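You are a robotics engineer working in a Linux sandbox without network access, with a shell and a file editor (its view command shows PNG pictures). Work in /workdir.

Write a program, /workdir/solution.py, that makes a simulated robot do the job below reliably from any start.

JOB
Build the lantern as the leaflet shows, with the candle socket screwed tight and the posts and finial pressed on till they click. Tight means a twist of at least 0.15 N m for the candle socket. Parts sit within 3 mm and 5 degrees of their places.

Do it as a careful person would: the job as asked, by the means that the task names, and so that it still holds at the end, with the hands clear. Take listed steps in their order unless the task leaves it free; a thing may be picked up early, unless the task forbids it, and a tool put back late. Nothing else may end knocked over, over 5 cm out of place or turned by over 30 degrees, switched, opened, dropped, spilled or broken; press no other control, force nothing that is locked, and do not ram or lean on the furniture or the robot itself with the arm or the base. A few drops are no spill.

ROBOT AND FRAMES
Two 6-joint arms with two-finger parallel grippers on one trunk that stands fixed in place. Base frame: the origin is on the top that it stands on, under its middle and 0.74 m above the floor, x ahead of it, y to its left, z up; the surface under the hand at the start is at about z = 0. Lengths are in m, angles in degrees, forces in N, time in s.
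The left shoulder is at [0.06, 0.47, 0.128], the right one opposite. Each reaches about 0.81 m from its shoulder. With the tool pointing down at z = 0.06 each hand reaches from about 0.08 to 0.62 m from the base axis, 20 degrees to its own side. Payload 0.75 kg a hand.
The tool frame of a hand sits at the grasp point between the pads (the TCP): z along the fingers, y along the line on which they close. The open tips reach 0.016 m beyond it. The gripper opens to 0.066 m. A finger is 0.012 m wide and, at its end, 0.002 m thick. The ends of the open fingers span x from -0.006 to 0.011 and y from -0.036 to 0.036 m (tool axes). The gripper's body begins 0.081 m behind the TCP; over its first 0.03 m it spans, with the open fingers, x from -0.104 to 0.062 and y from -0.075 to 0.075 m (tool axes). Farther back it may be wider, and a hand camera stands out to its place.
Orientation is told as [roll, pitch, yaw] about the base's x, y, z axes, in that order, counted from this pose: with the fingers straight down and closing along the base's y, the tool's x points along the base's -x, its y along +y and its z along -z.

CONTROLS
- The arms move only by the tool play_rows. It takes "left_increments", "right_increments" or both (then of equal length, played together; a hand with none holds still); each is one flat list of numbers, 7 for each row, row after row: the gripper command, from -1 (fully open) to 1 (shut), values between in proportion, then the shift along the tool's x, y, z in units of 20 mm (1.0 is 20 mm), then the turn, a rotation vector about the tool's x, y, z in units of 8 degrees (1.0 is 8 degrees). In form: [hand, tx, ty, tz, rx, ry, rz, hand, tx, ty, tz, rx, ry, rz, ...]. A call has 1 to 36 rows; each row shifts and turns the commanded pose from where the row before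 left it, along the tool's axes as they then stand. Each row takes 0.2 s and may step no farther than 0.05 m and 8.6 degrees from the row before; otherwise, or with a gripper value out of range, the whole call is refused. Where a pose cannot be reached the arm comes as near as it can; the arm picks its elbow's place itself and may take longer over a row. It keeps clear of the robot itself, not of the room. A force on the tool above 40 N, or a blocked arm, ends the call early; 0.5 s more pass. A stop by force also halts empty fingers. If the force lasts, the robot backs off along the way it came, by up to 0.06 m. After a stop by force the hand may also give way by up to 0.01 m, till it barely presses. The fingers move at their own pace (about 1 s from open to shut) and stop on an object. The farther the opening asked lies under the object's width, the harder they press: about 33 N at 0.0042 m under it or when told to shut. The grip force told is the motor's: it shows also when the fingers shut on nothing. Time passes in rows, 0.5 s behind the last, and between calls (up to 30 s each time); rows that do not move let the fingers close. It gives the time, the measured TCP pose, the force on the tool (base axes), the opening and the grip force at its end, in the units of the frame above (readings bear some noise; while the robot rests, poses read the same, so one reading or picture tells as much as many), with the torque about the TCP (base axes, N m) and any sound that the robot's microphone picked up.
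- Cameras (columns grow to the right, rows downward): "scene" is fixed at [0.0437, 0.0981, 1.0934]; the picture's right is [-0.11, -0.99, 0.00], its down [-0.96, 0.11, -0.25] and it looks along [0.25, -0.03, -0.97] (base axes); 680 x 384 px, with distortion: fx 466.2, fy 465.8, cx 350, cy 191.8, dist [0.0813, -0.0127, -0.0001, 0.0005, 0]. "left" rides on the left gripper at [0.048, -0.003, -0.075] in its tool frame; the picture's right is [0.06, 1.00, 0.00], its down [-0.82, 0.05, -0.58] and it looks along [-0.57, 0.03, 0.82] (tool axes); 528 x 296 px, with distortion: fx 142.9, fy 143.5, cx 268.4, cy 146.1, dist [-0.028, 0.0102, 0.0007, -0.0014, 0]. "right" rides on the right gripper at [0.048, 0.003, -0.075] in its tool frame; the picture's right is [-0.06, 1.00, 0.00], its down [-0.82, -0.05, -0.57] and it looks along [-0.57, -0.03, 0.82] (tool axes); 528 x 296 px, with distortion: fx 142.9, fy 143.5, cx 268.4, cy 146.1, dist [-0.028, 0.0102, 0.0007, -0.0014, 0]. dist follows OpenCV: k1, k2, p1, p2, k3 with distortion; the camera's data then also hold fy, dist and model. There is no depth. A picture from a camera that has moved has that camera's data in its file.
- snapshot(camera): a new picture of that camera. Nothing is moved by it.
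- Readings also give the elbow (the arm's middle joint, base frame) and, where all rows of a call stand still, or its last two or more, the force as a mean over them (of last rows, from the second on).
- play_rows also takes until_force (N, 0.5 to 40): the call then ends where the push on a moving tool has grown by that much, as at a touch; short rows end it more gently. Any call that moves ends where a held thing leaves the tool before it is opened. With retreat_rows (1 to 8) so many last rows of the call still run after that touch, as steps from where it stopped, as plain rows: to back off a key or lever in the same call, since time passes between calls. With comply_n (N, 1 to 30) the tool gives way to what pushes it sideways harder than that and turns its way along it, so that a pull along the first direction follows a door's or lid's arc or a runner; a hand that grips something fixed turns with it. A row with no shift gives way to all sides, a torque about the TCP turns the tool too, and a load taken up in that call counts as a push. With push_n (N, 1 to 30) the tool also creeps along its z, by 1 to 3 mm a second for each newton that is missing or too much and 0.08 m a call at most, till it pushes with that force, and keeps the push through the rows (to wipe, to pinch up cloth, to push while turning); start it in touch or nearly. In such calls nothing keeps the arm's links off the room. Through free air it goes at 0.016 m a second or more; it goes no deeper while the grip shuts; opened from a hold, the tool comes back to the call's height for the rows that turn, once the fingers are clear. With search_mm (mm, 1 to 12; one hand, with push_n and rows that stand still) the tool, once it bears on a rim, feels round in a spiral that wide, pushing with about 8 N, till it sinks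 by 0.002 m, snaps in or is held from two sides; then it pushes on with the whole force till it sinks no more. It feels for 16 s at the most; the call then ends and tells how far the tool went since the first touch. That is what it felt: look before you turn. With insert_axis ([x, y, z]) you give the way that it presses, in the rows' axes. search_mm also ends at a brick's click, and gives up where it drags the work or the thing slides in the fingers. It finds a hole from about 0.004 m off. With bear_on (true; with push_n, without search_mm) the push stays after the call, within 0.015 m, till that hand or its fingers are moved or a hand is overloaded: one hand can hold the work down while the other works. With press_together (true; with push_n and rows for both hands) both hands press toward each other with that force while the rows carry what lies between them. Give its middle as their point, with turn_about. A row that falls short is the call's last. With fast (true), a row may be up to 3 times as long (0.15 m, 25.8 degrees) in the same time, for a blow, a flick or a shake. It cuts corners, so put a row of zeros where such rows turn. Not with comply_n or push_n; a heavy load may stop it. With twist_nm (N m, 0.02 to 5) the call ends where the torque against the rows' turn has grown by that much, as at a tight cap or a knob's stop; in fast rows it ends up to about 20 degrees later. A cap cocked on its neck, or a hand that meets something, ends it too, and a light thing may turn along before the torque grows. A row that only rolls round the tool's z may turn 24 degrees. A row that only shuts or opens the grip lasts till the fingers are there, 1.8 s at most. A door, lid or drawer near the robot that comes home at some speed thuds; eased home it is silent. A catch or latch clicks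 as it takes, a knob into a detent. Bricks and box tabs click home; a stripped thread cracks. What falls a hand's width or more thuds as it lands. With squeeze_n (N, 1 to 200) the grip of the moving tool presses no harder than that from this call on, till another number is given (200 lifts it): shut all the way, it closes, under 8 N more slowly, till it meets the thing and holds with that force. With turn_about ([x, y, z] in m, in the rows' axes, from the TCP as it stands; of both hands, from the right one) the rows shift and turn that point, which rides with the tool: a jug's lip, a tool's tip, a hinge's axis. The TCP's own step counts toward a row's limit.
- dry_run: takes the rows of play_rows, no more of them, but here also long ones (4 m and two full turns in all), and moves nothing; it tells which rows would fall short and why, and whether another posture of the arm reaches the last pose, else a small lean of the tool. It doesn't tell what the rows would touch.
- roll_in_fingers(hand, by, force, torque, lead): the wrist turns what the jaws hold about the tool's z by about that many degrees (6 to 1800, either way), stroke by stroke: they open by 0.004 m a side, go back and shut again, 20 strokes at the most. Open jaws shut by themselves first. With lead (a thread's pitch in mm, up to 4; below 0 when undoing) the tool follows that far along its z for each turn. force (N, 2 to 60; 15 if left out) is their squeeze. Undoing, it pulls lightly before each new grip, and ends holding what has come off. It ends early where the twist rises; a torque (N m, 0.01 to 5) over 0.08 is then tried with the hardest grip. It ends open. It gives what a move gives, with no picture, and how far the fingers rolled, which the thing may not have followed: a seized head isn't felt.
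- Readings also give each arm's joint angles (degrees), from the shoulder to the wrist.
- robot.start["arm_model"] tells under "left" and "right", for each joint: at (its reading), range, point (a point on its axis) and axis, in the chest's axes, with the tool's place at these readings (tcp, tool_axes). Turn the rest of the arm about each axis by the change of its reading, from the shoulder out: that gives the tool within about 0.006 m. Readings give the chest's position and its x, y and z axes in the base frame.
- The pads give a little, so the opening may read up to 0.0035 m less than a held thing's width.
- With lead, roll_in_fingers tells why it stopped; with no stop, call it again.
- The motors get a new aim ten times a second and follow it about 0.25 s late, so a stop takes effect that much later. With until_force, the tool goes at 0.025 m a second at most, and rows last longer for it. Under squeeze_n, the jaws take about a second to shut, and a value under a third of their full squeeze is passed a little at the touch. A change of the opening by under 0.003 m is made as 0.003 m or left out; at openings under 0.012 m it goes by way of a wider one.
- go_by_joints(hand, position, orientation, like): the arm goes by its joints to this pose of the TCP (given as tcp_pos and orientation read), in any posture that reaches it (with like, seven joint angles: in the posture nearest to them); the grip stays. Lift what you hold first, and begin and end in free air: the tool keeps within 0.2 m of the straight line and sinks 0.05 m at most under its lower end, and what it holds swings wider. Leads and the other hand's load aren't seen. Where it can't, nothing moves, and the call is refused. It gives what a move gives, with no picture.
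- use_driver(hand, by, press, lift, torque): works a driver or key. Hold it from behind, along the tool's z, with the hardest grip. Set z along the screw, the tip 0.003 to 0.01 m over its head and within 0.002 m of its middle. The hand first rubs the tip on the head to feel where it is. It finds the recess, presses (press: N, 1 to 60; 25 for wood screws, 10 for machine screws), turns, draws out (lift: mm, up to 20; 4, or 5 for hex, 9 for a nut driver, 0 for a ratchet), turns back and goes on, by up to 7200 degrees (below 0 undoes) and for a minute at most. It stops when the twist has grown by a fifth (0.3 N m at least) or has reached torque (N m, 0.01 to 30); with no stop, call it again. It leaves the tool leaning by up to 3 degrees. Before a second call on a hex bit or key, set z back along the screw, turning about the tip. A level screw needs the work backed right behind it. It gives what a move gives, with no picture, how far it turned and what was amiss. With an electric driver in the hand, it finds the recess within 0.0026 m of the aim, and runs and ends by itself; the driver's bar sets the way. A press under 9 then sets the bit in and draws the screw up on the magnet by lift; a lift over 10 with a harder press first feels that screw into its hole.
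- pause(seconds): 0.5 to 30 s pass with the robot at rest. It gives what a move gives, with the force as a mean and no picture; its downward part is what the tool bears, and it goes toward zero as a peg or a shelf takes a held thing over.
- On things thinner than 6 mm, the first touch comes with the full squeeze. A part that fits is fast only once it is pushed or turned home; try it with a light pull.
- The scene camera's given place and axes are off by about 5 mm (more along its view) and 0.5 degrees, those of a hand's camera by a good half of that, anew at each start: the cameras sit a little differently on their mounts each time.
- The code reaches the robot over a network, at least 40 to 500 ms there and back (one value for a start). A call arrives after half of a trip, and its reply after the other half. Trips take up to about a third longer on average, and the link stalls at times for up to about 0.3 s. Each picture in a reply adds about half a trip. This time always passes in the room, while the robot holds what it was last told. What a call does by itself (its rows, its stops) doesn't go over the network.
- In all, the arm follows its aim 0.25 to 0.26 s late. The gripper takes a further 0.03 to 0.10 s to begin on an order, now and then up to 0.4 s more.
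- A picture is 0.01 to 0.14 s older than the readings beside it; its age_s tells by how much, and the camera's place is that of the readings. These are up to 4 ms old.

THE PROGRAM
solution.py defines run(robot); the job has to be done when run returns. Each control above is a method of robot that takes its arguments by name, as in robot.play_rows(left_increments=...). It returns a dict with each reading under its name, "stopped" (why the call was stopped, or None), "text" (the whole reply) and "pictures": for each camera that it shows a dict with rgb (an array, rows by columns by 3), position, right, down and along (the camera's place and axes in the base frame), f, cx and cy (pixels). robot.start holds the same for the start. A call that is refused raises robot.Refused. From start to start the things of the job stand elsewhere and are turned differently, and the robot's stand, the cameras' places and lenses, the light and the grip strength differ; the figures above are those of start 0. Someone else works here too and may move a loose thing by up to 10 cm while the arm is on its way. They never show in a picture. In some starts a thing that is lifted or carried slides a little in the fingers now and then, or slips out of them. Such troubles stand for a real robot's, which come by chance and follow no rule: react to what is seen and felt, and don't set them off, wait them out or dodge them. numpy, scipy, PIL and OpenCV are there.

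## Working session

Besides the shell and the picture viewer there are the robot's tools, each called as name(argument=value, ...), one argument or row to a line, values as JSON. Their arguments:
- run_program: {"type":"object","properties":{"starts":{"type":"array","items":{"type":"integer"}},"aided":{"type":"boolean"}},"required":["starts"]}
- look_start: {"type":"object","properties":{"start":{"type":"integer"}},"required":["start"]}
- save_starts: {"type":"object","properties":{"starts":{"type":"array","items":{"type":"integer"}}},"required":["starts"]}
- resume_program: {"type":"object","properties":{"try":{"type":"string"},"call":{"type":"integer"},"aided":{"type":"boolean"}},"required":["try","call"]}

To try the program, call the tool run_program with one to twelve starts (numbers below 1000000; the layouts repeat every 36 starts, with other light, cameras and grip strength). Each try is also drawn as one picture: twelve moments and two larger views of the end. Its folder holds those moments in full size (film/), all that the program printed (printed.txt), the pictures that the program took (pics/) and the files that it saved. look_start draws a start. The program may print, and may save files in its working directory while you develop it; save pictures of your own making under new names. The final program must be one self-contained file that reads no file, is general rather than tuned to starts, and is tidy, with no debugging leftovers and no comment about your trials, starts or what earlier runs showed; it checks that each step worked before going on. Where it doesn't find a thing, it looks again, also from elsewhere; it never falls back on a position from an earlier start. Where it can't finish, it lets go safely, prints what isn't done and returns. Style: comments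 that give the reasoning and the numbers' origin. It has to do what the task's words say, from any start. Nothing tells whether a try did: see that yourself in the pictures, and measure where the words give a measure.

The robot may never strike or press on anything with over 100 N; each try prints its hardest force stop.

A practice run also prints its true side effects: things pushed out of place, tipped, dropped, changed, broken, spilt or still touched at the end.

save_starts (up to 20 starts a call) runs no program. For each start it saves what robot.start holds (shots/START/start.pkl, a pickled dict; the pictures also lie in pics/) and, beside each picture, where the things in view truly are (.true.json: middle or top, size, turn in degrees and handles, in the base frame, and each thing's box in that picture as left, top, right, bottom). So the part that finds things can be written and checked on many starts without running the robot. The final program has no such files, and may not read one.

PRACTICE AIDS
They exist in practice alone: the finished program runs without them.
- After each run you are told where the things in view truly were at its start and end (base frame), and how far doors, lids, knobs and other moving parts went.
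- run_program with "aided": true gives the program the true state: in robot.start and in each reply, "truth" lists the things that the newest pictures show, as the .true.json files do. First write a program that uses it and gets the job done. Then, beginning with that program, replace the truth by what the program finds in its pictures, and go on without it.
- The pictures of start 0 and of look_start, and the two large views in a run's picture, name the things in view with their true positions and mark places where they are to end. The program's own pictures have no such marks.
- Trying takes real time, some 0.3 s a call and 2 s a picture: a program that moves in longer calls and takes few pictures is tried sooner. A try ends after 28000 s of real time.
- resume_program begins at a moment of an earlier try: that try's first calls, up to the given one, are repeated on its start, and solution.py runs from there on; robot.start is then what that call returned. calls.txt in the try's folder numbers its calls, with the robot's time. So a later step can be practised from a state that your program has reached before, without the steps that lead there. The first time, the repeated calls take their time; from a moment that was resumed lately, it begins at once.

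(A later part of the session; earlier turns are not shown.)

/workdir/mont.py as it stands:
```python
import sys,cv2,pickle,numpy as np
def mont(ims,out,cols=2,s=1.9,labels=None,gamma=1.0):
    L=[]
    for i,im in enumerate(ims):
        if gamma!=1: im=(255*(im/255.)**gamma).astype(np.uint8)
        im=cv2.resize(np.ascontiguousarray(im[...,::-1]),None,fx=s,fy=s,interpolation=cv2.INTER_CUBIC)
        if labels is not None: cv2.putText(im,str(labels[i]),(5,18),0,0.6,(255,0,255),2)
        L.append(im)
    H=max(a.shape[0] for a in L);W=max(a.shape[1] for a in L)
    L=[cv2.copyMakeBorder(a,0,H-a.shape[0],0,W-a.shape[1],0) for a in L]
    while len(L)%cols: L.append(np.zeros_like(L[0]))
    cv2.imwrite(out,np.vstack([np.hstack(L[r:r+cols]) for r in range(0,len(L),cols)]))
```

run_program(
  starts=[460,426,427,428,429,430,431,432,433,434,435],
  aided=false,
)

```text
start 460: the program ran to its end; ended at 1060 s after 521 calls; force stops 0; side effects: none; picture: runs/041_start460/film.png
truly, at the start (base frame, m): lantern base middle [0.28, -0.009, 0.026], turned 87.0 degrees; drip dish middle [0.213, 0.311, 0.006], turned -179.0 degrees; lantern candle middle [0.04, 0.173, 0.031], turned 116.0 degrees; blue pane middle [0.321, -0.177, 0.072], turned -108.0 degrees; yellow pane middle [0.406, -0.205, 0.072], turned -108.0 degrees; red pane middle [0.363, -0.191, 0.072], turned -108.0 degrees; green pane middle [0.275, -0.162, 0.072], turned -108.0 degrees; top frame middle [0.355, -0.427, 0.007], turned -69.0 degrees; tin roof middle [0.111, -0.251, 0.04], turned -156.0 degrees; candle socket middle [0.09, 0.008, 0.015], turned 28.0 degrees; grooved post middle [0.323, 0.327, 0.088], turned -56.0 degrees; grooved post middle [0.355, 0.28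, 0.088], turned -56.0 degrees; grooved post middle [0.386, 0.234, 0.088], turned -56.0 degrees; grooved post middle [0.417, 0.187, 0.088], turned -56.0 degrees; roof finial middle [0.138, 0.115, 0.013], turned 159.0 degrees; pane holder middle [0.341, -0.183, 0.017], turned -108.0 degrees
truly, at the end (base frame, m): lantern base middle [0.28, -0.013, 0.026], turned 88.0 degrees; drip dish middle [0.28, -0.014, 0.042], turned 150.0 degrees; lantern candle middle [0.279, -0.013, 0.087], turned 143.0 degrees; blue pane middle [0.335, -0.016, 0.1], turned -93.0 degrees; yellow pane middle [0.404, -0.204, 0.072], turned -109.0 degrees; red pane middle [0.363, -0.191, 0.072], turned -109.0 degrees; green pane middle [0.326, -0.17, 0.061], turned -109.0 degrees; top frame middle [0.355, -0.427, 0.007], turned -69.0 degrees; tin roof middle [0.111, -0.251, 0.04], turned -156.0 degrees; candle socket middle [0.28, -0.013, 0.057], turned 134.0 degrees; grooved post middle [0.333, -0.07, 0.1], turned -92.0 degrees; grooved post middle [0.227, 0.044, 0.1], turned -92.0 degrees; grooved post middle [0.337, 0.04, 0.1], turned -92.0 degrees; grooved post middle [0.223, -0.066, 0.1], turned -92.0 degrees; roof finial middle [0.138, 0.115, 0.013], turned 159.0 degrees; pane holder middle [0.34, -0.182, 0.017], turned -109.0 degrees
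Done: finding the parts
Done: the drip dish
Done: the socket, screwed tight
Done: the candle
Done: the first post
Done: the second post
Done: the third post
Done: the fourth post
  the green pane has slid in the fingers
  the green pane can no longer be placed with that grip
  the green pane is not where it was
  the green pane is nowhere to be seen
  the green pane is nowhere to be seen
Not done: the green and blue panes; the red and yellow panes; the top frame; the roof; the finial

start 426: the program ran to its end; ended at 964 s after 475 calls; force stops 0; side effects: none; picture: runs/041_start426/film.png
truly, at the start (base frame, m): lantern base middle [0.184, 0.064, 0.026], turned 91.0 degrees; drip dish middle [0.342, 0.42, 0.006], turned 151.0 degrees; lantern candle middle [0.215, 0.375, 0.031], turned -129.0 degrees; blue pane middle [0.236, -0.09, 0.072], turned -95.0 degrees; yellow pane middle [0.325, -0.098, 0.072], turned -95.0 degrees; red pane middle [0.281, -0.094, 0.072], turned -95.0 degrees; green pane middle [0.188, -0.086, 0.072], turned -95.0 degrees; top frame middle [0.372, -0.274, 0.007], turned -155.0 degrees; tin roof middle [0.132, -0.247, 0.04], turned -56.0 degrees; candle socket middle [0.132, 0.204, 0.015], turned 147.0 degrees; grooved post middle [0.343, 0.314, 0.088], turned -82.0 degrees; grooved post middle [0.351, 0.258, 0.088], turned -82.0 degrees; grooved post middle [0.359, 0.203, 0.088], turned -82.0 degrees; grooved post middle [0.367, 0.148, 0.088], turned -82.0 degrees; roof finial middle [0.248, 0.436, 0.013], turned -101.0 degrees; pane holder middle [0.257, -0.092, 0.017], turned -95.0 degrees
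truly, at the end (base frame, m): lantern base middle [0.183, 0.066, 0.026], turned 91.0 degrees; yellow pane middle [0.185, 0.012, 0.1], turned 1.0 degrees; red pane middle [0.128, 0.064, 0.1], turned -89.0 degrees; top frame middle [0.183, 0.065, 0.173], turned 1.0 degrees; tin roof middle [0.183, 0.064, 0.209], turned -89.0 degrees; grooved post middle [0.129, 0.01, 0.1], turned -179.0 degrees; grooved post middle [0.127, 0.12, 0.1], turned -179.0 degrees; grooved post middle [0.239, 0.012, 0.1], turned -88.0 degrees; roof finial middle [0.183, 0.064, 0.254], turned 91.0 degrees; glue tin middle [0.64, 0.53, 0.159], turned -90.0 degrees; tack tin middle [0.64, -0.45, 0.146], turned -90.0 degrees; beeswax tin middle [0.64, 0.66, 0.139], turned -90.0 degrees
Done: finding the parts
Done: the drip dish
Done: the socket, screwed tight
Done: the candle
Done: the first post
Done: the second post
Done: the third post
Done: the fourth post
Done: the green and blue panes
Done: the red and yellow panes
Done: the top frame
Done: the roof
Done: the finial
The lantern is built.

start 427: the program ran to its end; ended at 1026 s after 478 calls; force stops 0; side effects: none; picture: runs/041_start427/film.png
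truly, at the start (base frame, m): lantern base middle [0.2, 0.098, 0.026], turned 85.0 degrees; drip dish middle [0.354, 0.057, 0.006], turned -110.0 degrees; lantern candle middle [0.057, 0.162, 0.031], turned 16.0 degrees; blue pane middle [0.155, -0.084, 0.072], turned -86.0 degrees; yellow pane middle [0.244, -0.078, 0.072], turned -86.0 degrees; red pane middle [0.2, -0.081, 0.072], turned -86.0 degrees; green pane middle [0.107, -0.088, 0.072], turned -86.0 degrees; top frame middle [0.375, -0.226, 0.007], turned 176.0 degrees; tin roof middle [0.048, -0.248, 0.04], turned 146.0 degrees; candle socket middle [0.423, 0.132, 0.015], turned 167.0 degrees; grooved post middle [0.331, 0.439, 0.088], turned -83.0 degrees; grooved post middle [0.338, 0.384, 0.088], turned -83.0 degrees; grooved post middle [0.345, 0.328, 0.088], turned -83.0 degrees; grooved post middle [0.352, 0.273, 0.088], turned -83.0 degrees; roof finial middle [0.24, 0.556, 0.013], turned 30.0 degrees; pane holder middle [0.176, -0.083, 0.017], turned -86.0 degrees
truly, at the end (base frame, m): lantern base middle [0.199, 0.099, 0.026], turned 85.0 degrees; yellow pane middle [0.195, 0.044, 0.1], turned -5.0 degrees; red pane middle [0.145, 0.102, 0.1], turned -95.0 degrees; top frame middle [0.2, 0.098, 0.173], turned -95.0 degrees; tin roof middle [0.201, 0.098, 0.209], turned -5.0 degrees; grooved post middle [0.249, 0.039, 0.1], turned 175.0 degrees; grooved post middle [0.149, 0.158, 0.1], turned 175.0 degrees; grooved post middle [0.14, 0.049, 0.1], turned 176.0 degrees; roof finial middle [0.201, 0.098, 0.254], turned 160.0 degrees; glue tin middle [0.59, 0.58, 0.159], turned -90.0 degrees; tack tin middle [0.59, -0.4, 0.146], turned -90.0 degrees; post holder middle [0.34, 0.356, 0.012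], turned -83.0 degrees
Done: finding the parts
Done: the drip dish
Done: the socket, screwed tight
Done: the candle
Done: the first post
Done: the second post
Done: the third post
Done: the fourth post
Done: the green and blue panes
Done: the red and yellow panes
Done: the top frame
Done: the roof
Done: the finial
The lantern is built.

start 428: the program ran to its end; ended at 1032 s after 515 calls; force stops 0; side effects: none; picture: runs/041_start428/film.png
truly, at the start (base frame, m): lantern base middle [0.312, 0.063, 0.026], turned -4.0 degrees; drip dish middle [0.192, 0.208, 0.006], turned 79.0 degrees; lantern candle middle [0.116, 0.329, 0.031], turned 143.0 degrees; blue pane middle [0.332, -0.119, 0.072], turned -78.0 degrees; yellow pane middle [0.42, -0.101, 0.072], turned -78.0 degrees; red pane middle [0.376, -0.11, 0.072], turned -78.0 degrees; green pane middle [0.285, -0.129, 0.072], turned -78.0 degrees; top frame middle [0.384, -0.288, 0.007], turned 14.0 degrees; tin roof middle [0.091, -0.275, 0.04], turned -26.0 degrees; candle socket middle [0.146, 0.032, 0.015], turned 42.0 degrees; grooved post middle [0.296, 0.347, 0.088], turned -53.0 degrees; grooved post middle [0.33, 0.302, 0.088], turned -53.0 degrees; grooved post middle [0.364, 0.258, 0.088], turned -53.0 degrees; grooved post middle [0.397, 0.213, 0.088], turned -53.0 degrees; roof finial middle [0.272, 0.498, 0.013], turned -123.0 degrees; pane holder middle [0.353, -0.115, 0.017], turned -78.0 degrees
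truly, at the end (base frame, m): lantern base middle [0.311, 0.064, 0.026], turned -5.0 degrees; yellow pane middle [0.305, 0.01, 0.1], turned -5.0 degrees; red pane middle [0.257, 0.07, 0.1], turned -95.0 degrees; top frame middle [0.311, 0.064, 0.173], turned -5.0 degrees; tin roof middle [0.312, 0.063, 0.209], turned -95.0 degrees; grooved post middle [0.261, 0.124, 0.1], turned -94.0 degrees; grooved post middle [0.251, 0.014, 0.1], turned -95.0 degrees; grooved post middle [0.361, 0.005, 0.1], turned -94.0 degrees; roof finial middle [0.312, 0.063, 0.254], turned 134.0 degrees; glue tin middle [0.64, 0.53, 0.159], turned -90.0 degrees; tack tin middle [0.64, -0.45, 0.146], turned -90.0 degrees
Done: finding the parts
Done: the drip dish
  the socket is not where it was
Done: the socket, screwed tight
Done: the candle
Done: the first post
Done: the second post
Done: the third post
Done: the fourth post
Done: the green and blue panes
Done: the red and yellow panes
Done: the top frame
Done: the roof
Done: the finial
The lantern is built.

start 429: the program ran to its end; ended at 1509 s after 598 calls; force stops 0; side effects: none; picture: runs/041_start429/film.png
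truly, at the start (base frame, m): lantern base middle [0.177, 0.065, 0.026], turned 88.0 degrees; drip dish middle [0.125, 0.266, 0.006], turned -95.0 degrees; lantern candle middle [0.388, 0.253, 0.031], turned 175.0 degrees; blue pane middle [0.187, -0.111, 0.072], turned -102.0 degrees; yellow pane middle [0.275, -0.131, 0.072], turned -102.0 degrees; red pane middle [0.231, -0.121, 0.072], turned -102.0 degrees; green pane middle [0.14, -0.101, 0.072], turned -102.0 degrees; top frame middle [0.381, -0.299, 0.007], turned -160.0 degrees; tin roof middle [0.131, -0.284, 0.04], turned 100.0 degrees; candle socket middle [0.381, 0.169, 0.015], turned -17.0 degrees; grooved post middle [0.282, 0.392, 0.088], turned -89.0 degrees; grooved post middle [0.283, 0.336, 0.088], turned -89.0 degrees; grooved post middle [0.284, 0.28, 0.088], turned -89.0 degrees; grooved post middle [0.285, 0.224, 0.088], turned -89.0 degrees; roof finial middle [0.194, 0.241, 0.013], turned 102.0 degrees; pane holder middle [0.208, -0.116, 0.017], turned -102.0 degrees
truly, at the end (base frame, m): lantern base middle [0.176, 0.066, 0.026], turned 88.0 degrees; yellow pane middle [0.174, 0.01, 0.1], turned -2.0 degrees; red pane middle [0.121, 0.068, 0.1], turned -92.0 degrees; green pane middle [0.179, 0.12, 0.1], turned -2.0 degrees; top frame middle [0.177, 0.065, 0.173], turned -92.0 degrees; tin roof middle [0.177, 0.064, 0.209], turned -2.0 degrees; grooved post middle [0.229, 0.009, 0.1], turned 178.0 degrees; grooved post middle [0.119, 0.013, 0.1], turned 178.0 degrees; grooved post middle [0.233, 0.119, 0.1], turned 178.0 degrees; grooved post middle [0.123, 0.123, 0.1], turned -92.0 degrees; roof finial middle [0.177, 0.064, 0.254], turned 173.0 degrees; post holder middle [0.282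, 0.308, 0.012], turned -89.0 degrees; tack tin middle [0.59, -0.45, 0.146], turned -90.0 degrees; glue tin middle [0.59, 0.53, 0.159], turned -90.0 degrees; beeswax tin middle [0.59, 0.66, 0.139], turned -90.0 degrees
Done: finding the parts
Done: the drip dish
Done: the socket, screwed tight
Done: the candle
Done: the first post
Done: the second post
Done: the third post
Done: the fourth post
Done: the green and blue panes
  the red pane is not where it was
Done: the red and yellow panes
Done: the top frame
Done: the roof
Done: the finial
The lantern is built.

start 430: the program ran to its end; ended at 1029 s after 508 calls; force stops 0; side effects: none; picture: runs/041_start430/film.png
truly, at the start (base frame, m): lantern base middle [0.234, 0.182, 0.026], turned -89.0 degrees; drip dish middle [0.416, 0.185, 0.006], turned -51.0 degrees; lantern candle middle [0.092, 0.117, 0.031], turned -113.0 degrees; blue pane middle [0.215, -0.025, 0.072], turned -125.0 degrees; yellow pane middle [0.289, -0.077, 0.072], turned -125.0 degrees; red pane middle [0.252, -0.051, 0.072], turned -125.0 degrees; green pane middle [0.176, 0.003, 0.072], turned -125.0 degrees; top frame middle [0.407, -0.297, 0.007], turned -5.0 degrees; tin roof middle [0.21, -0.275, 0.04], turned -76.0 degrees; candle socket middle [0.392, 0.266, 0.015], turned -71.0 degrees; grooved post middle [0.271, 0.551, 0.088], turned -70.0 degrees; grooved post middle [0.291, 0.498, 0.088], turned -70.0 degrees; grooved post middle [0.31, 0.446, 0.088], turned -70.0 degrees; grooved post middle [0.33, 0.393, 0.088], turned -70.0 degrees; roof finial middle [0.417, 0.369, 0.013], turned 109.0 degrees; post holder middle [0.3, 0.472, 0.012], turned -70.0 degrees
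truly, at the end (base frame, m): lantern base middle [0.231, 0.183, 0.026], turned -89.0 degrees; red pane middle [0.176, 0.181, 0.1], turned -89.0 degrees; top frame middle [0.232, 0.183, 0.173], turned 1.0 degrees; tin roof middle [0.233, 0.183, 0.209], turned -179.0 degrees; grooved post middle [0.287, 0.129, 0.1], turned -179.0 degrees; grooved post middle [0.175, 0.237, 0.1], turned -179.0 degrees; grooved post middle [0.177, 0.127, 0.1], turned -179.0 degrees; roof finial middle [0.233, 0.183, 0.254], turned 144.0 degrees; post holder middle [0.299, 0.472, 0.012], turned -70.0 degrees; glue tin middle [0.64, 0.63, 0.159], turned -90.0 degrees; tack tin middle [0.64, -0.35, 0.146], turned -90.0 degrees
Done: finding the parts
  a move was cut short: stopped in row 9 (left hand): the held thing left the tool; the commanded pose is now the measured one
Done: the drip dish
Done: the socket, screwed tight
Done: the candle
Done: the first post
Done: the second post
Done: the third post
Done: the fourth post
Done: the green and blue panes
Done: the red and yellow panes
  the base is not where it was
Done: the top frame
Done: the roof
Done: the finial
The lantern is built.

start 431: the program ran to its end; ended at 1040 s after 455 calls; force stops 0; side effects: none; picture: runs/041_start431/film.png
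truly, at the start (base frame, m): lantern base middle [0.345, 0.065, 0.026], turned 8.0 degrees; drip dish middle [0.177, 0.2, 0.006], turned 0.0 degrees; lantern candle middle [0.073, 0.211, 0.031], turned 102.0 degrees; blue pane middle [0.283, -0.11, 0.072], turned -88.0 degrees; yellow pane middle [0.373, -0.107, 0.072], turned -88.0 degrees; red pane middle [0.328, -0.109, 0.072], turned -88.0 degrees; green pane middle [0.235, -0.112, 0.072], turned -88.0 degrees; top frame middle [0.43, -0.351, 0.007], turned -31.0 degrees; tin roof middle [0.133, -0.298, 0.04], turned -103.0 degrees; candle socket middle [0.146, 0.118, 0.015], turned -133.0 degrees; grooved post middle [0.416, 0.376, 0.088], turned -112.0 degrees; grooved post middle [0.395, 0.325, 0.088], turned -112.0 degrees; grooved post middle [0.374, 0.273, 0.088], turned -112.0 degrees; grooved post middle [0.353, 0.221, 0.088], turned -112.0 degrees; roof finial middle [0.154, 0.319, 0.013], turned -42.0 degrees; pane holder middle [0.304, -0.11, 0.017], turned -88.0 degrees
truly, at the end (base frame, m): lantern base middle [0.345, 0.065, 0.026], turned 8.0 degrees; yellow pane middle [0.353, 0.011, 0.1], turned -172.0 degrees; red pane middle [0.29, 0.058, 0.1], turned -82.0 degrees; green pane middle [0.338, 0.119, 0.1], turned 8.0 degrees; top frame middle [0.345, 0.065, 0.173], turned 98.0 degrees; tin roof middle [0.346, 0.064, 0.209], turned -172.0 degrees; grooved post middle [0.298, 0.003, 0.1], turned -172.0 degrees; grooved post middle [0.407, 0.018, 0.1], turned -171.0 degrees; grooved post middle [0.391, 0.127, 0.1], turned -172.0 degrees; grooved post middle [0.282, 0.112, 0.1], turned -172.0 degrees; roof finial middle [0.346, 0.064, 0.254], turned -171.0 degrees; tack tin middle [0.64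, -0.45, 0.146], turned -90.0 degrees
Done: finding the parts
Done: the drip dish
Done: the socket, screwed tight
  the candle is not where it was
Done: the candle
Done: the first post
Done: the second post
Done: the third post
Done: the fourth post
Done: the green and blue panes
  the rack is not where it was
Done: the red and yellow panes
Done: the top frame
Done: the roof
Done: the finial
The lantern is built.

start 432: the program ran to its end; ended at 984 s after 456 calls; force stops 0; side effects: none; picture: runs/041_start432/film.png
truly, at the start (base frame, m): lantern base middle [0.365, 0.074, 0.026], turned 174.0 degrees; drip dish middle [0.166, 0.119, 0.006], turned -153.0 degrees; lantern candle middle [0.475, 0.24, 0.031], turned 107.0 degrees; blue pane middle [0.268, -0.143, 0.072], turned -72.0 degrees; yellow pane middle [0.354, -0.115, 0.072], turned -72.0 degrees; red pane middle [0.311, -0.129, 0.072], turned -72.0 degrees; green pane middle [0.222, -0.157, 0.072], turned -72.0 degrees; top frame middle [0.434, -0.31, 0.007], turned 18.0 degrees; tin roof middle [0.237, -0.328, 0.04], turned -23.0 degrees; candle socket middle [0.505, 0.381, 0.015], turned 117.0 degrees; grooved post middle [0.292, 0.379, 0.088], turned -75.0 degrees; grooved post middle [0.306, 0.325, 0.088], turned -75.0 degrees; grooved post middle [0.32, 0.271, 0.088], turned -75.0 degrees; grooved post middle [0.335, 0.217, 0.088], turned -75.0 degrees; roof finial middle [0.285, 0.453, 0.013], turned -59.0 degrees; pane holder middle [0.288, -0.136, 0.017], turned -72.0 degrees
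truly, at the end (base frame, m): lantern base middle [0.364, 0.075, 0.026], turned 174.0 degrees; yellow pane middle [0.359, 0.02, 0.1], turned -6.0 degrees; red pane middle [0.309, 0.08, 0.1], turned -96.0 degrees; top frame middle [0.365, 0.076, 0.173], turned -6.0 degrees; tin roof middle [0.365, 0.076, 0.209], turned -96.0 degrees; grooved post middle [0.413, 0.015, 0.1], turned 175.0 degrees; grooved post middle [0.314, 0.136, 0.1], turned -96.0 degrees; grooved post middle [0.304, 0.026, 0.1], turned -95.0 degrees; roof finial middle [0.365, 0.076, 0.254], turned 115.0 degrees; tack tin middle [0.64, -0.45, 0.146], turned -90.0 degrees; post holder middle [0.312, 0.299, 0.012], turned -75.0 degrees; pane holder middle [0.288, -0.136, 0.017], turned -72.0 degrees
Done: finding the parts
Done: the drip dish
Done: the socket, screwed tight
Done: the candle
Done: the first post
Done: the second post
Done: the third post
Done: the fourth post
Done: the green and blue panes
Done: the red and yellow panes
Done: the top frame
Done: the roof
Done: the finial
The lantern is built.

start 433: the program ran to its end; ended at 1171 s after 523 calls; force stops 0; side effects: none; picture: runs/041_start433/film.png
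truly, at the start (base frame, m): lantern base middle [0.276, 0.1, 0.026], turned -87.0 degrees; drip dish middle [0.425, 0.052, 0.006], turned -20.0 degrees; lantern candle middle [0.115, 0.146, 0.031], turned -39.0 degrees; blue pane middle [0.329, -0.084, 0.072], turned -72.0 degrees; yellow pane middle [0.415, -0.056, 0.072], turned -72.0 degrees; red pane middle [0.372, -0.07, 0.072], turned -72.0 degrees; green pane middle [0.283, -0.099, 0.072], turned -72.0 degrees; top frame middle [0.394, -0.311, 0.007], turned 130.0 degrees; tin roof middle [0.196, -0.309, 0.04], turned 84.0 degrees; candle socket middle [0.134, 0.332, 0.015], turned 112.0 degrees; grooved post middle [0.346, 0.398, 0.088], turned -86.0 degrees; grooved post middle [0.35, 0.342, 0.088], turned -86.0 degrees; grooved post middle [0.354, 0.286, 0.088], turned -86.0 degrees; grooved post middle [0.357, 0.23, 0.088], turned -86.0 degrees; roof finial middle [0.492, 0.352, 0.013], turned 133.0 degrees; pane holder middle [0.349, -0.077, 0.017], turned -72.0 degrees
truly, at the end (base frame, m): lantern base middle [0.276, 0.102, 0.026], turned -87.0 degrees; yellow pane middle [0.278, 0.047, 0.1], turned 3.0 degrees; red pane middle [0.22, 0.098, 0.1], turned -87.0 degrees; top frame middle [0.277, 0.101, 0.173], turned -87.0 degrees; tin roof middle [0.276, 0.1, 0.209], turned 3.0 degrees; grooved post middle [0.334, 0.05, 0.1], turned -177.0 degrees; grooved post middle [0.224, 0.044, 0.1], turned -176.0 degrees; grooved post middle [0.217, 0.153, 0.1], turned -176.0 degrees; roof finial middle [0.276, 0.1, 0.254], turned 106.0 degrees; post holder middle [0.35, 0.314, 0.012], turned -86.0 degrees; tack tin middle [0.64, -0.45, 0.146], turned -90.0 degrees; glue tin middle [0.64, 0.53, 0.159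], turned -90.0 degrees; beeswax tin middle [0.64, 0.66, 0.139], turned -90.0 degrees
Done: finding the parts
Done: the drip dish
Done: the socket, screwed tight
Done: the candle
Done: the first post
Done: the second post
Done: the third post
Done: the fourth post
Done: the green and blue panes
Done: the red and yellow panes
Done: the top frame
Done: the roof
Done: the finial
The lantern is built.

start 434: the program ran to its end; ended at 1033 s after 481 calls; force stops 0; side effects: none; picture: runs/041_start434/film.png
truly, at the start (base frame, m): lantern base middle [0.183, 0.166, 0.026], turned 35.0 degrees; drip dish middle [0.213, 0.371, 0.006], turned -79.0 degrees; lantern candle middle [0.451, 0.087, 0.031], turned -13.0 degrees; blue pane middle [0.177, -0.124, 0.072], turned -70.0 degrees; yellow pane middle [0.261, -0.093, 0.072], turned -70.0 degrees; red pane middle [0.219, -0.109, 0.072], turned -70.0 degrees; green pane middle [0.132, -0.141, 0.072], turned -70.0 degrees; top frame middle [0.45, -0.3, 0.007], turned -111.0 degrees; tin roof middle [0.195, -0.322, 0.04], turned 138.0 degrees; candle socket middle [0.378, -0.003, 0.015], turned -16.0 degrees; grooved post middle [0.364, 0.352, 0.088], turned -95.0 degrees; grooved post middle [0.359, 0.296, 0.088], turned -95.0 degrees; grooved post middle [0.354, 0.24, 0.088], turned -95.0 degrees; grooved post middle [0.35, 0.184, 0.088], turned -95.0 degrees; roof finial middle [0.454, 0.336, 0.013], turned 156.0 degrees; post holder middle [0.357, 0.268, 0.012], turned -95.0 degrees
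truly, at the end (base frame, m): lantern base middle [0.181, 0.167, 0.026], turned 34.0 degrees; blue pane middle [0.228, 0.198, 0.1], turned -56.0 degrees; green pane middle [0.149, 0.212, 0.1], turned -146.0 degrees; top frame middle [0.182, 0.168, 0.173], turned 34.0 degrees; tin roof middle [0.182, 0.167, 0.209], turned -56.0 degrees; grooved post middle [0.196, 0.244, 0.1], turned -145.0 degrees; grooved post middle [0.258, 0.153, 0.1], turned -146.0 degrees; roof finial middle [0.182, 0.167, 0.254], turned 40.0 degrees; glue tin middle [0.64, 0.53, 0.159], turned -90.0 degrees; tack tin middle [0.64, -0.45, 0.146], turned -90.0 degrees; beeswax tin middle [0.64, 0.66, 0.139], turned -90.0 degrees
Done: finding the parts
Done: the drip dish
Done: the socket, screwed tight
Done: the candle
Done: the first post
Done: the second post
Done: the third post
Done: the fourth post
  the blue pane is not where it was
Done: the green and blue panes
Done: the red and yellow panes
Done: the top frame
Done: the roof
Done: the finial
The lantern is built.

start 435: the program ran to its end; ended at 1079 s after 484 calls; force stops 0; side effects: none; picture: runs/041_start435/film.png
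truly, at the start (base frame, m): lantern base middle [0.236, 0.179, 0.026], turned -143.0 degrees; drip dish middle [0.458, 0.213, 0.006], turned 100.0 degrees; lantern candle middle [0.169, 0.612, 0.031], turned -101.0 degrees; blue pane middle [0.272, -0.033, 0.072], turned -76.0 degrees; yellow pane middle [0.359, -0.012, 0.072], turned -76.0 degrees; red pane middle [0.315, -0.022, 0.072], turned -76.0 degrees; green pane middle [0.225, -0.044, 0.072], turned -76.0 degrees; top frame middle [0.417, -0.224, 0.007], turned -28.0 degrees; tin roof middle [0.095, -0.216, 0.04], turned 97.0 degrees; candle socket middle [0.275, 0.489, 0.015], turned -158.0 degrees; grooved post middle [0.444, 0.469, 0.088], turned -101.0 degrees; grooved post middle [0.433, 0.414, 0.088], turned -101.0 degrees; grooved post middle [0.423, 0.359, 0.088], turned -101.0 degrees; grooved post middle [0.412, 0.304, 0.088], turned -101.0 degrees; roof finial middle [0.176, 0.335, 0.013], turned 92.0 degrees; tack tin middle [0.64, -0.35, 0.146], turned -90.0 degrees
truly, at the end (base frame, m): lantern base middle [0.234, 0.182, 0.026], turned -143.0 degrees; yellow pane middle [0.267, 0.138, 0.1], turned -143.0 degrees; red pane middle [0.191, 0.148, 0.1], turned -53.0 degrees; top frame middle [0.234, 0.183, 0.173], turned 37.0 degrees; tin roof middle [0.234, 0.183, 0.209], turned 127.0 degrees; grooved post middle [0.157, 0.193, 0.1], turned -143.0 degrees; grooved post middle [0.223, 0.105, 0.1], turned -144.0 degrees; grooved post middle [0.311, 0.171, 0.1], turned -144.0 degrees; roof finial middle [0.234, 0.183, 0.254], turned -155.0 degrees; post holder middle [0.427, 0.387, 0.012], turned -101.0 degrees; tack tin middle [0.64, -0.35, 0.146], turned -90.0 degrees; glue tin middle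 [0.64, 0.63, 0.159], turned -90.0 degrees
Done: finding the parts
Done: the drip dish
Done: the socket, screwed tight
Done: the candle
Done: the first post
Done: the second post
Done: the third post
Done: the fourth post
Done: the green and blue panes
Done: the red and yellow panes
Done: the top frame
Done: the roof
Done: the finial
The lantern is built.
```

```bash
cd /workdir; export OMP_NUM_THREADS=1 OPENBLAS_NUM_THREADS=1; A="426:0.183,0.066 427:0.199,0.099 428:0.311,0.064 429:0.176,0.066 430:0.231,0.183 431:0.345,0.065 432:0.364,0.075 433:0.276,0.102 434:0.181,0.167 435:0.234,0.182"; timeout 100 python3 ck38b.py 041 $A; cp v/a.png v/hid.png; timeout 100 python3 ck38.py 041 $A; cp v/a.png v/end.png; cat ck38b.py; cmp solution.py solution_041.py
```

```text
import glob,json,cv2,numpy as np,sys
from mont import mont
run=sys.argv[1]
B=dict((int(a.split(':')[0]),tuple(map(float,a.split(':')[1].split(',')))) for a in sys.argv[2:])
def proj(j,p):
    R=np.array([j['right'],j['down'],j['along']]);q=R@(np.array(p)-j['position']);return np.array([j['cx']+j['f']*q[0]/q[2],j['cy']+j['f']*q[1]/q[2]])
A=[];L=[]
for s,b in B.items():
    d='runs/%s_start%d'%(run,s);best=[]
    for f in sorted(glob.glob(d+'/pics/*_scene.png')):
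        j=json.load(open(f[:-3]+'json'));h=48;c=proj(j,(*b,.1)).astype(int)
        im=cv2.copyMakeBorder(cv2.imread(f)[...,::-1].copy(),h,h,h,h,0)[c[1]:c[1]+2*h,c[0]:c[0]+2*h]
        H,S,V=np.moveaxis(cv2.cvtColor(np.ascontiguousarray(im),cv2.COLOR_RGB2HSV).astype(int),2,0);k=(S>110)&(V>30)
        n=[(k&(H>40)&(H<85)).sum(),(k&(H>100)&(H<130)).sum(),(k&(S>190)&(V>110)&((H<4)|(H>172))).sum(),(k&(S>185)&(V>110)&(H>18)&(H<30)).sum()]
        best.append((sum(np.sqrt(np.minimum(n,60))),f,im))
    for _,f,im in sorted(sorted(best,key=lambda x:(-round(x[0],1),-int(x[1][-13:-10])))[:2],key=lambda x:x[1]): A.append(im);L.append('%d %s'%(s,f[-13:-10]))
mont(A,'v/a.png',cols=6,s=2.7,labels=L)
```

View /workdir/v/hid.png

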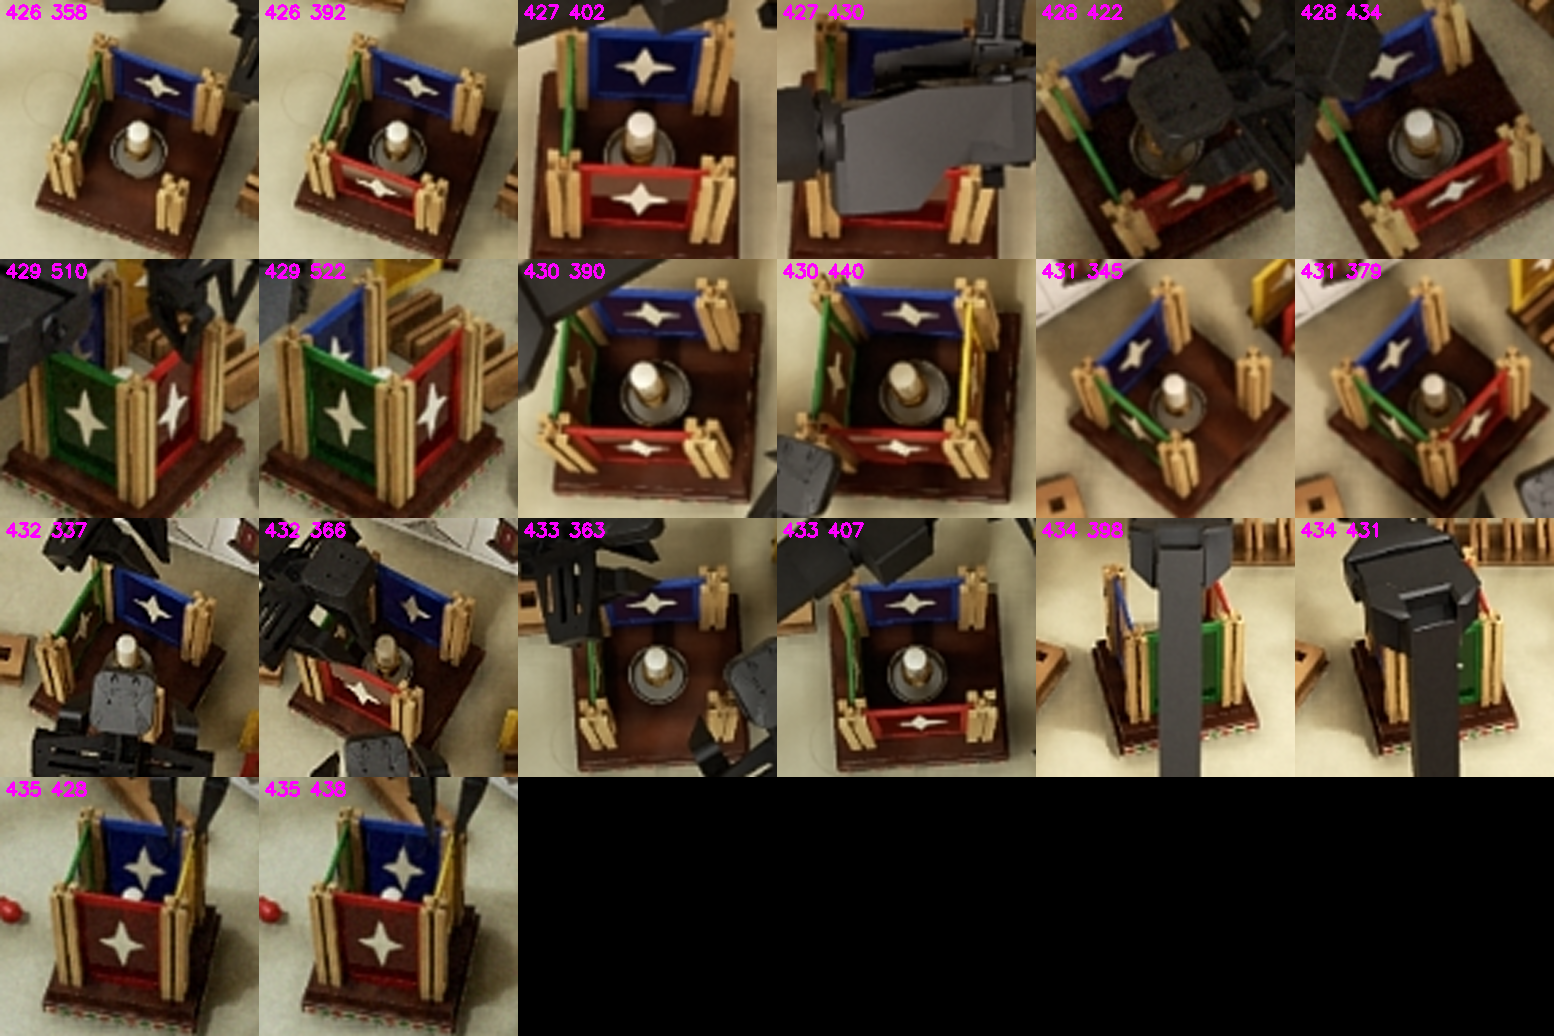

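View /workdir/v/end.png

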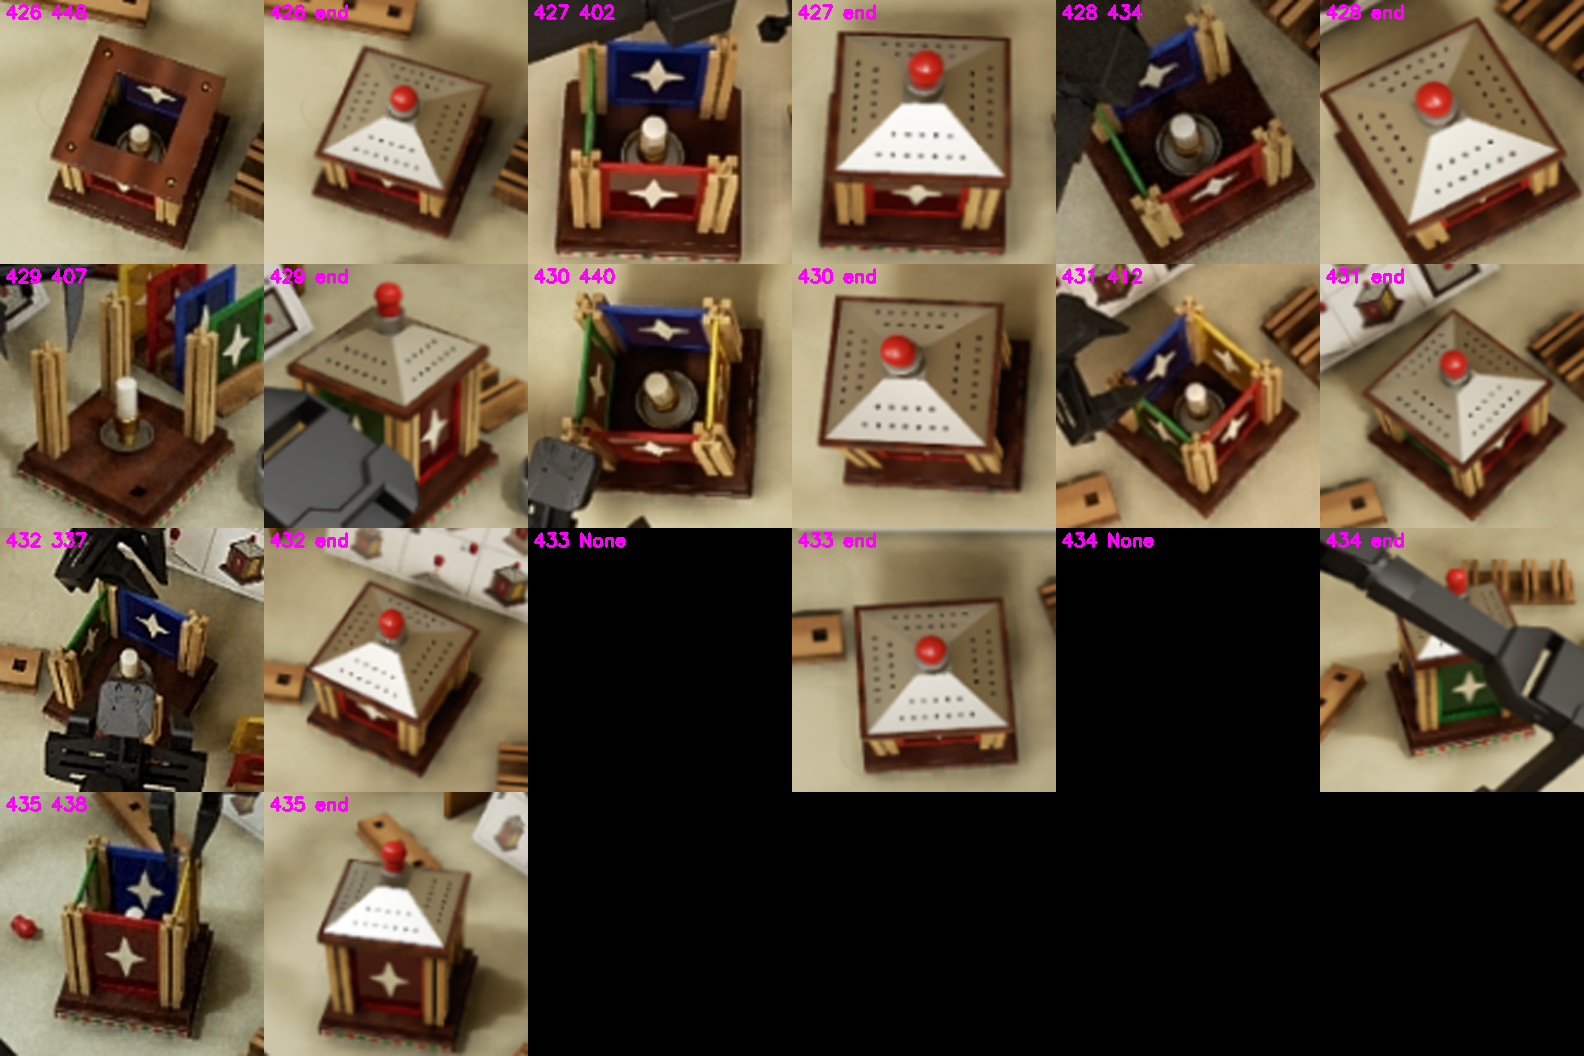

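View /workdir/runs/041_start460/film.png

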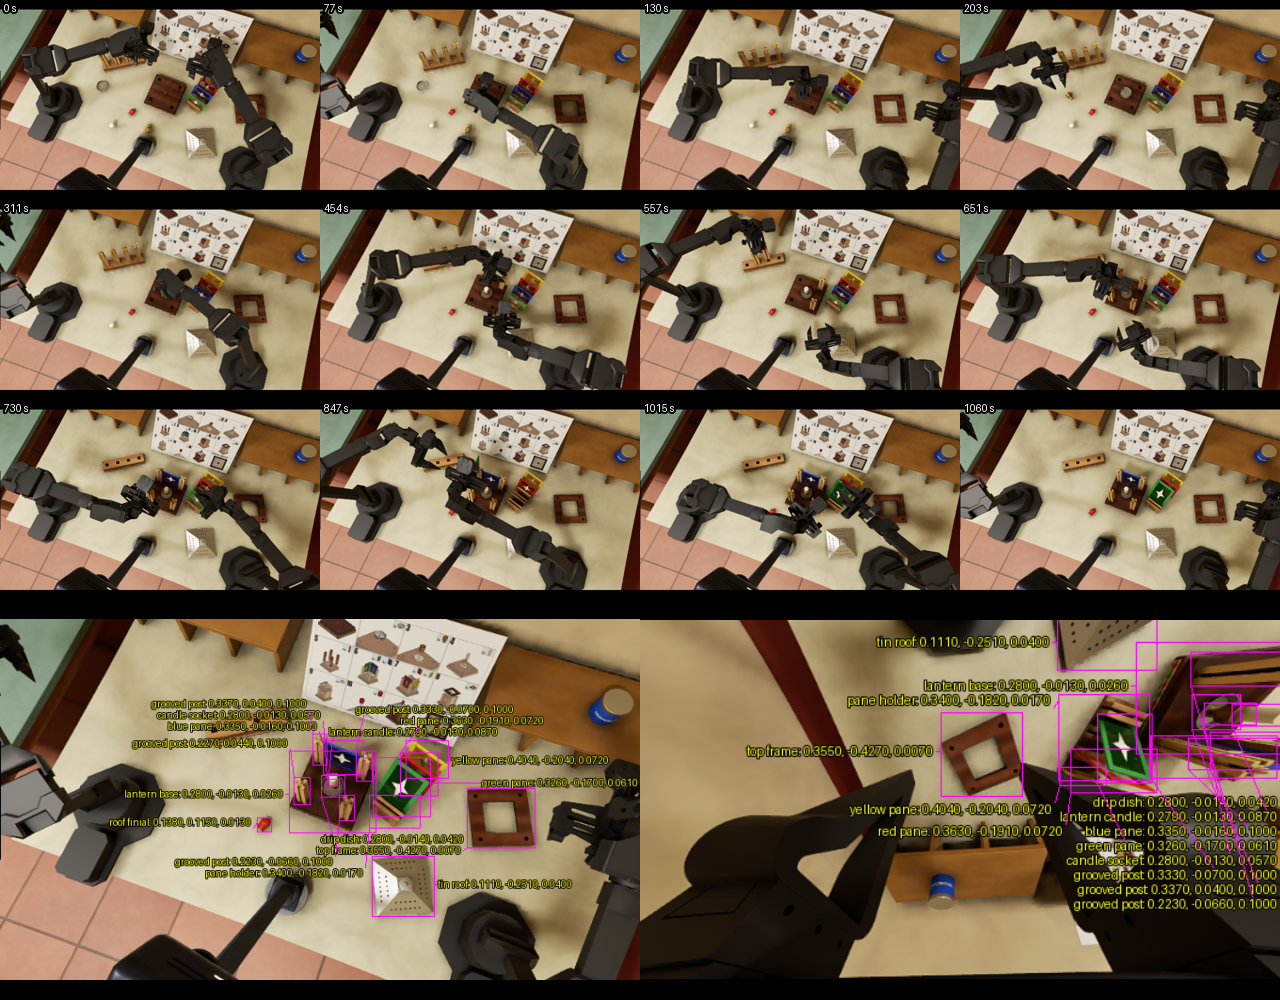

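```bash
cd /workdir; python3 - <<'E'
import cv2,glob,os
from mont import mont
fs=sorted(glob.glob("runs/041_start434/pics/*.png"),key=lambda f:int(os.path.basename(f).split('_')[0]))
fs=[f for f in fs if 'scene' not in f and 300<int(os.path.basename(f).split('_')[0])<460]
sel=fs[::max(1,len(fs)//16)][:16]
mont([cv2.imread(f)[...,::-1] for f in sel],"v/b.png",cols=4,s=0.9,labels=[os.path.basename(f)[:-4] for f in sel],gamma=0.75)
ims=[];L=[]
for s in range(426,436):
    g=sorted(glob.glob(f"runs/041_start{s}/film/*"))
    im=cv2.imread(f"runs/041_start{s}/film.png")
    ims.append(im[410:590,960:1280,::-1]);L.append(s)
mont(ims,"v/c.png",cols=4,s=1.4,labels=L)
E
```

```text
(no output)
```

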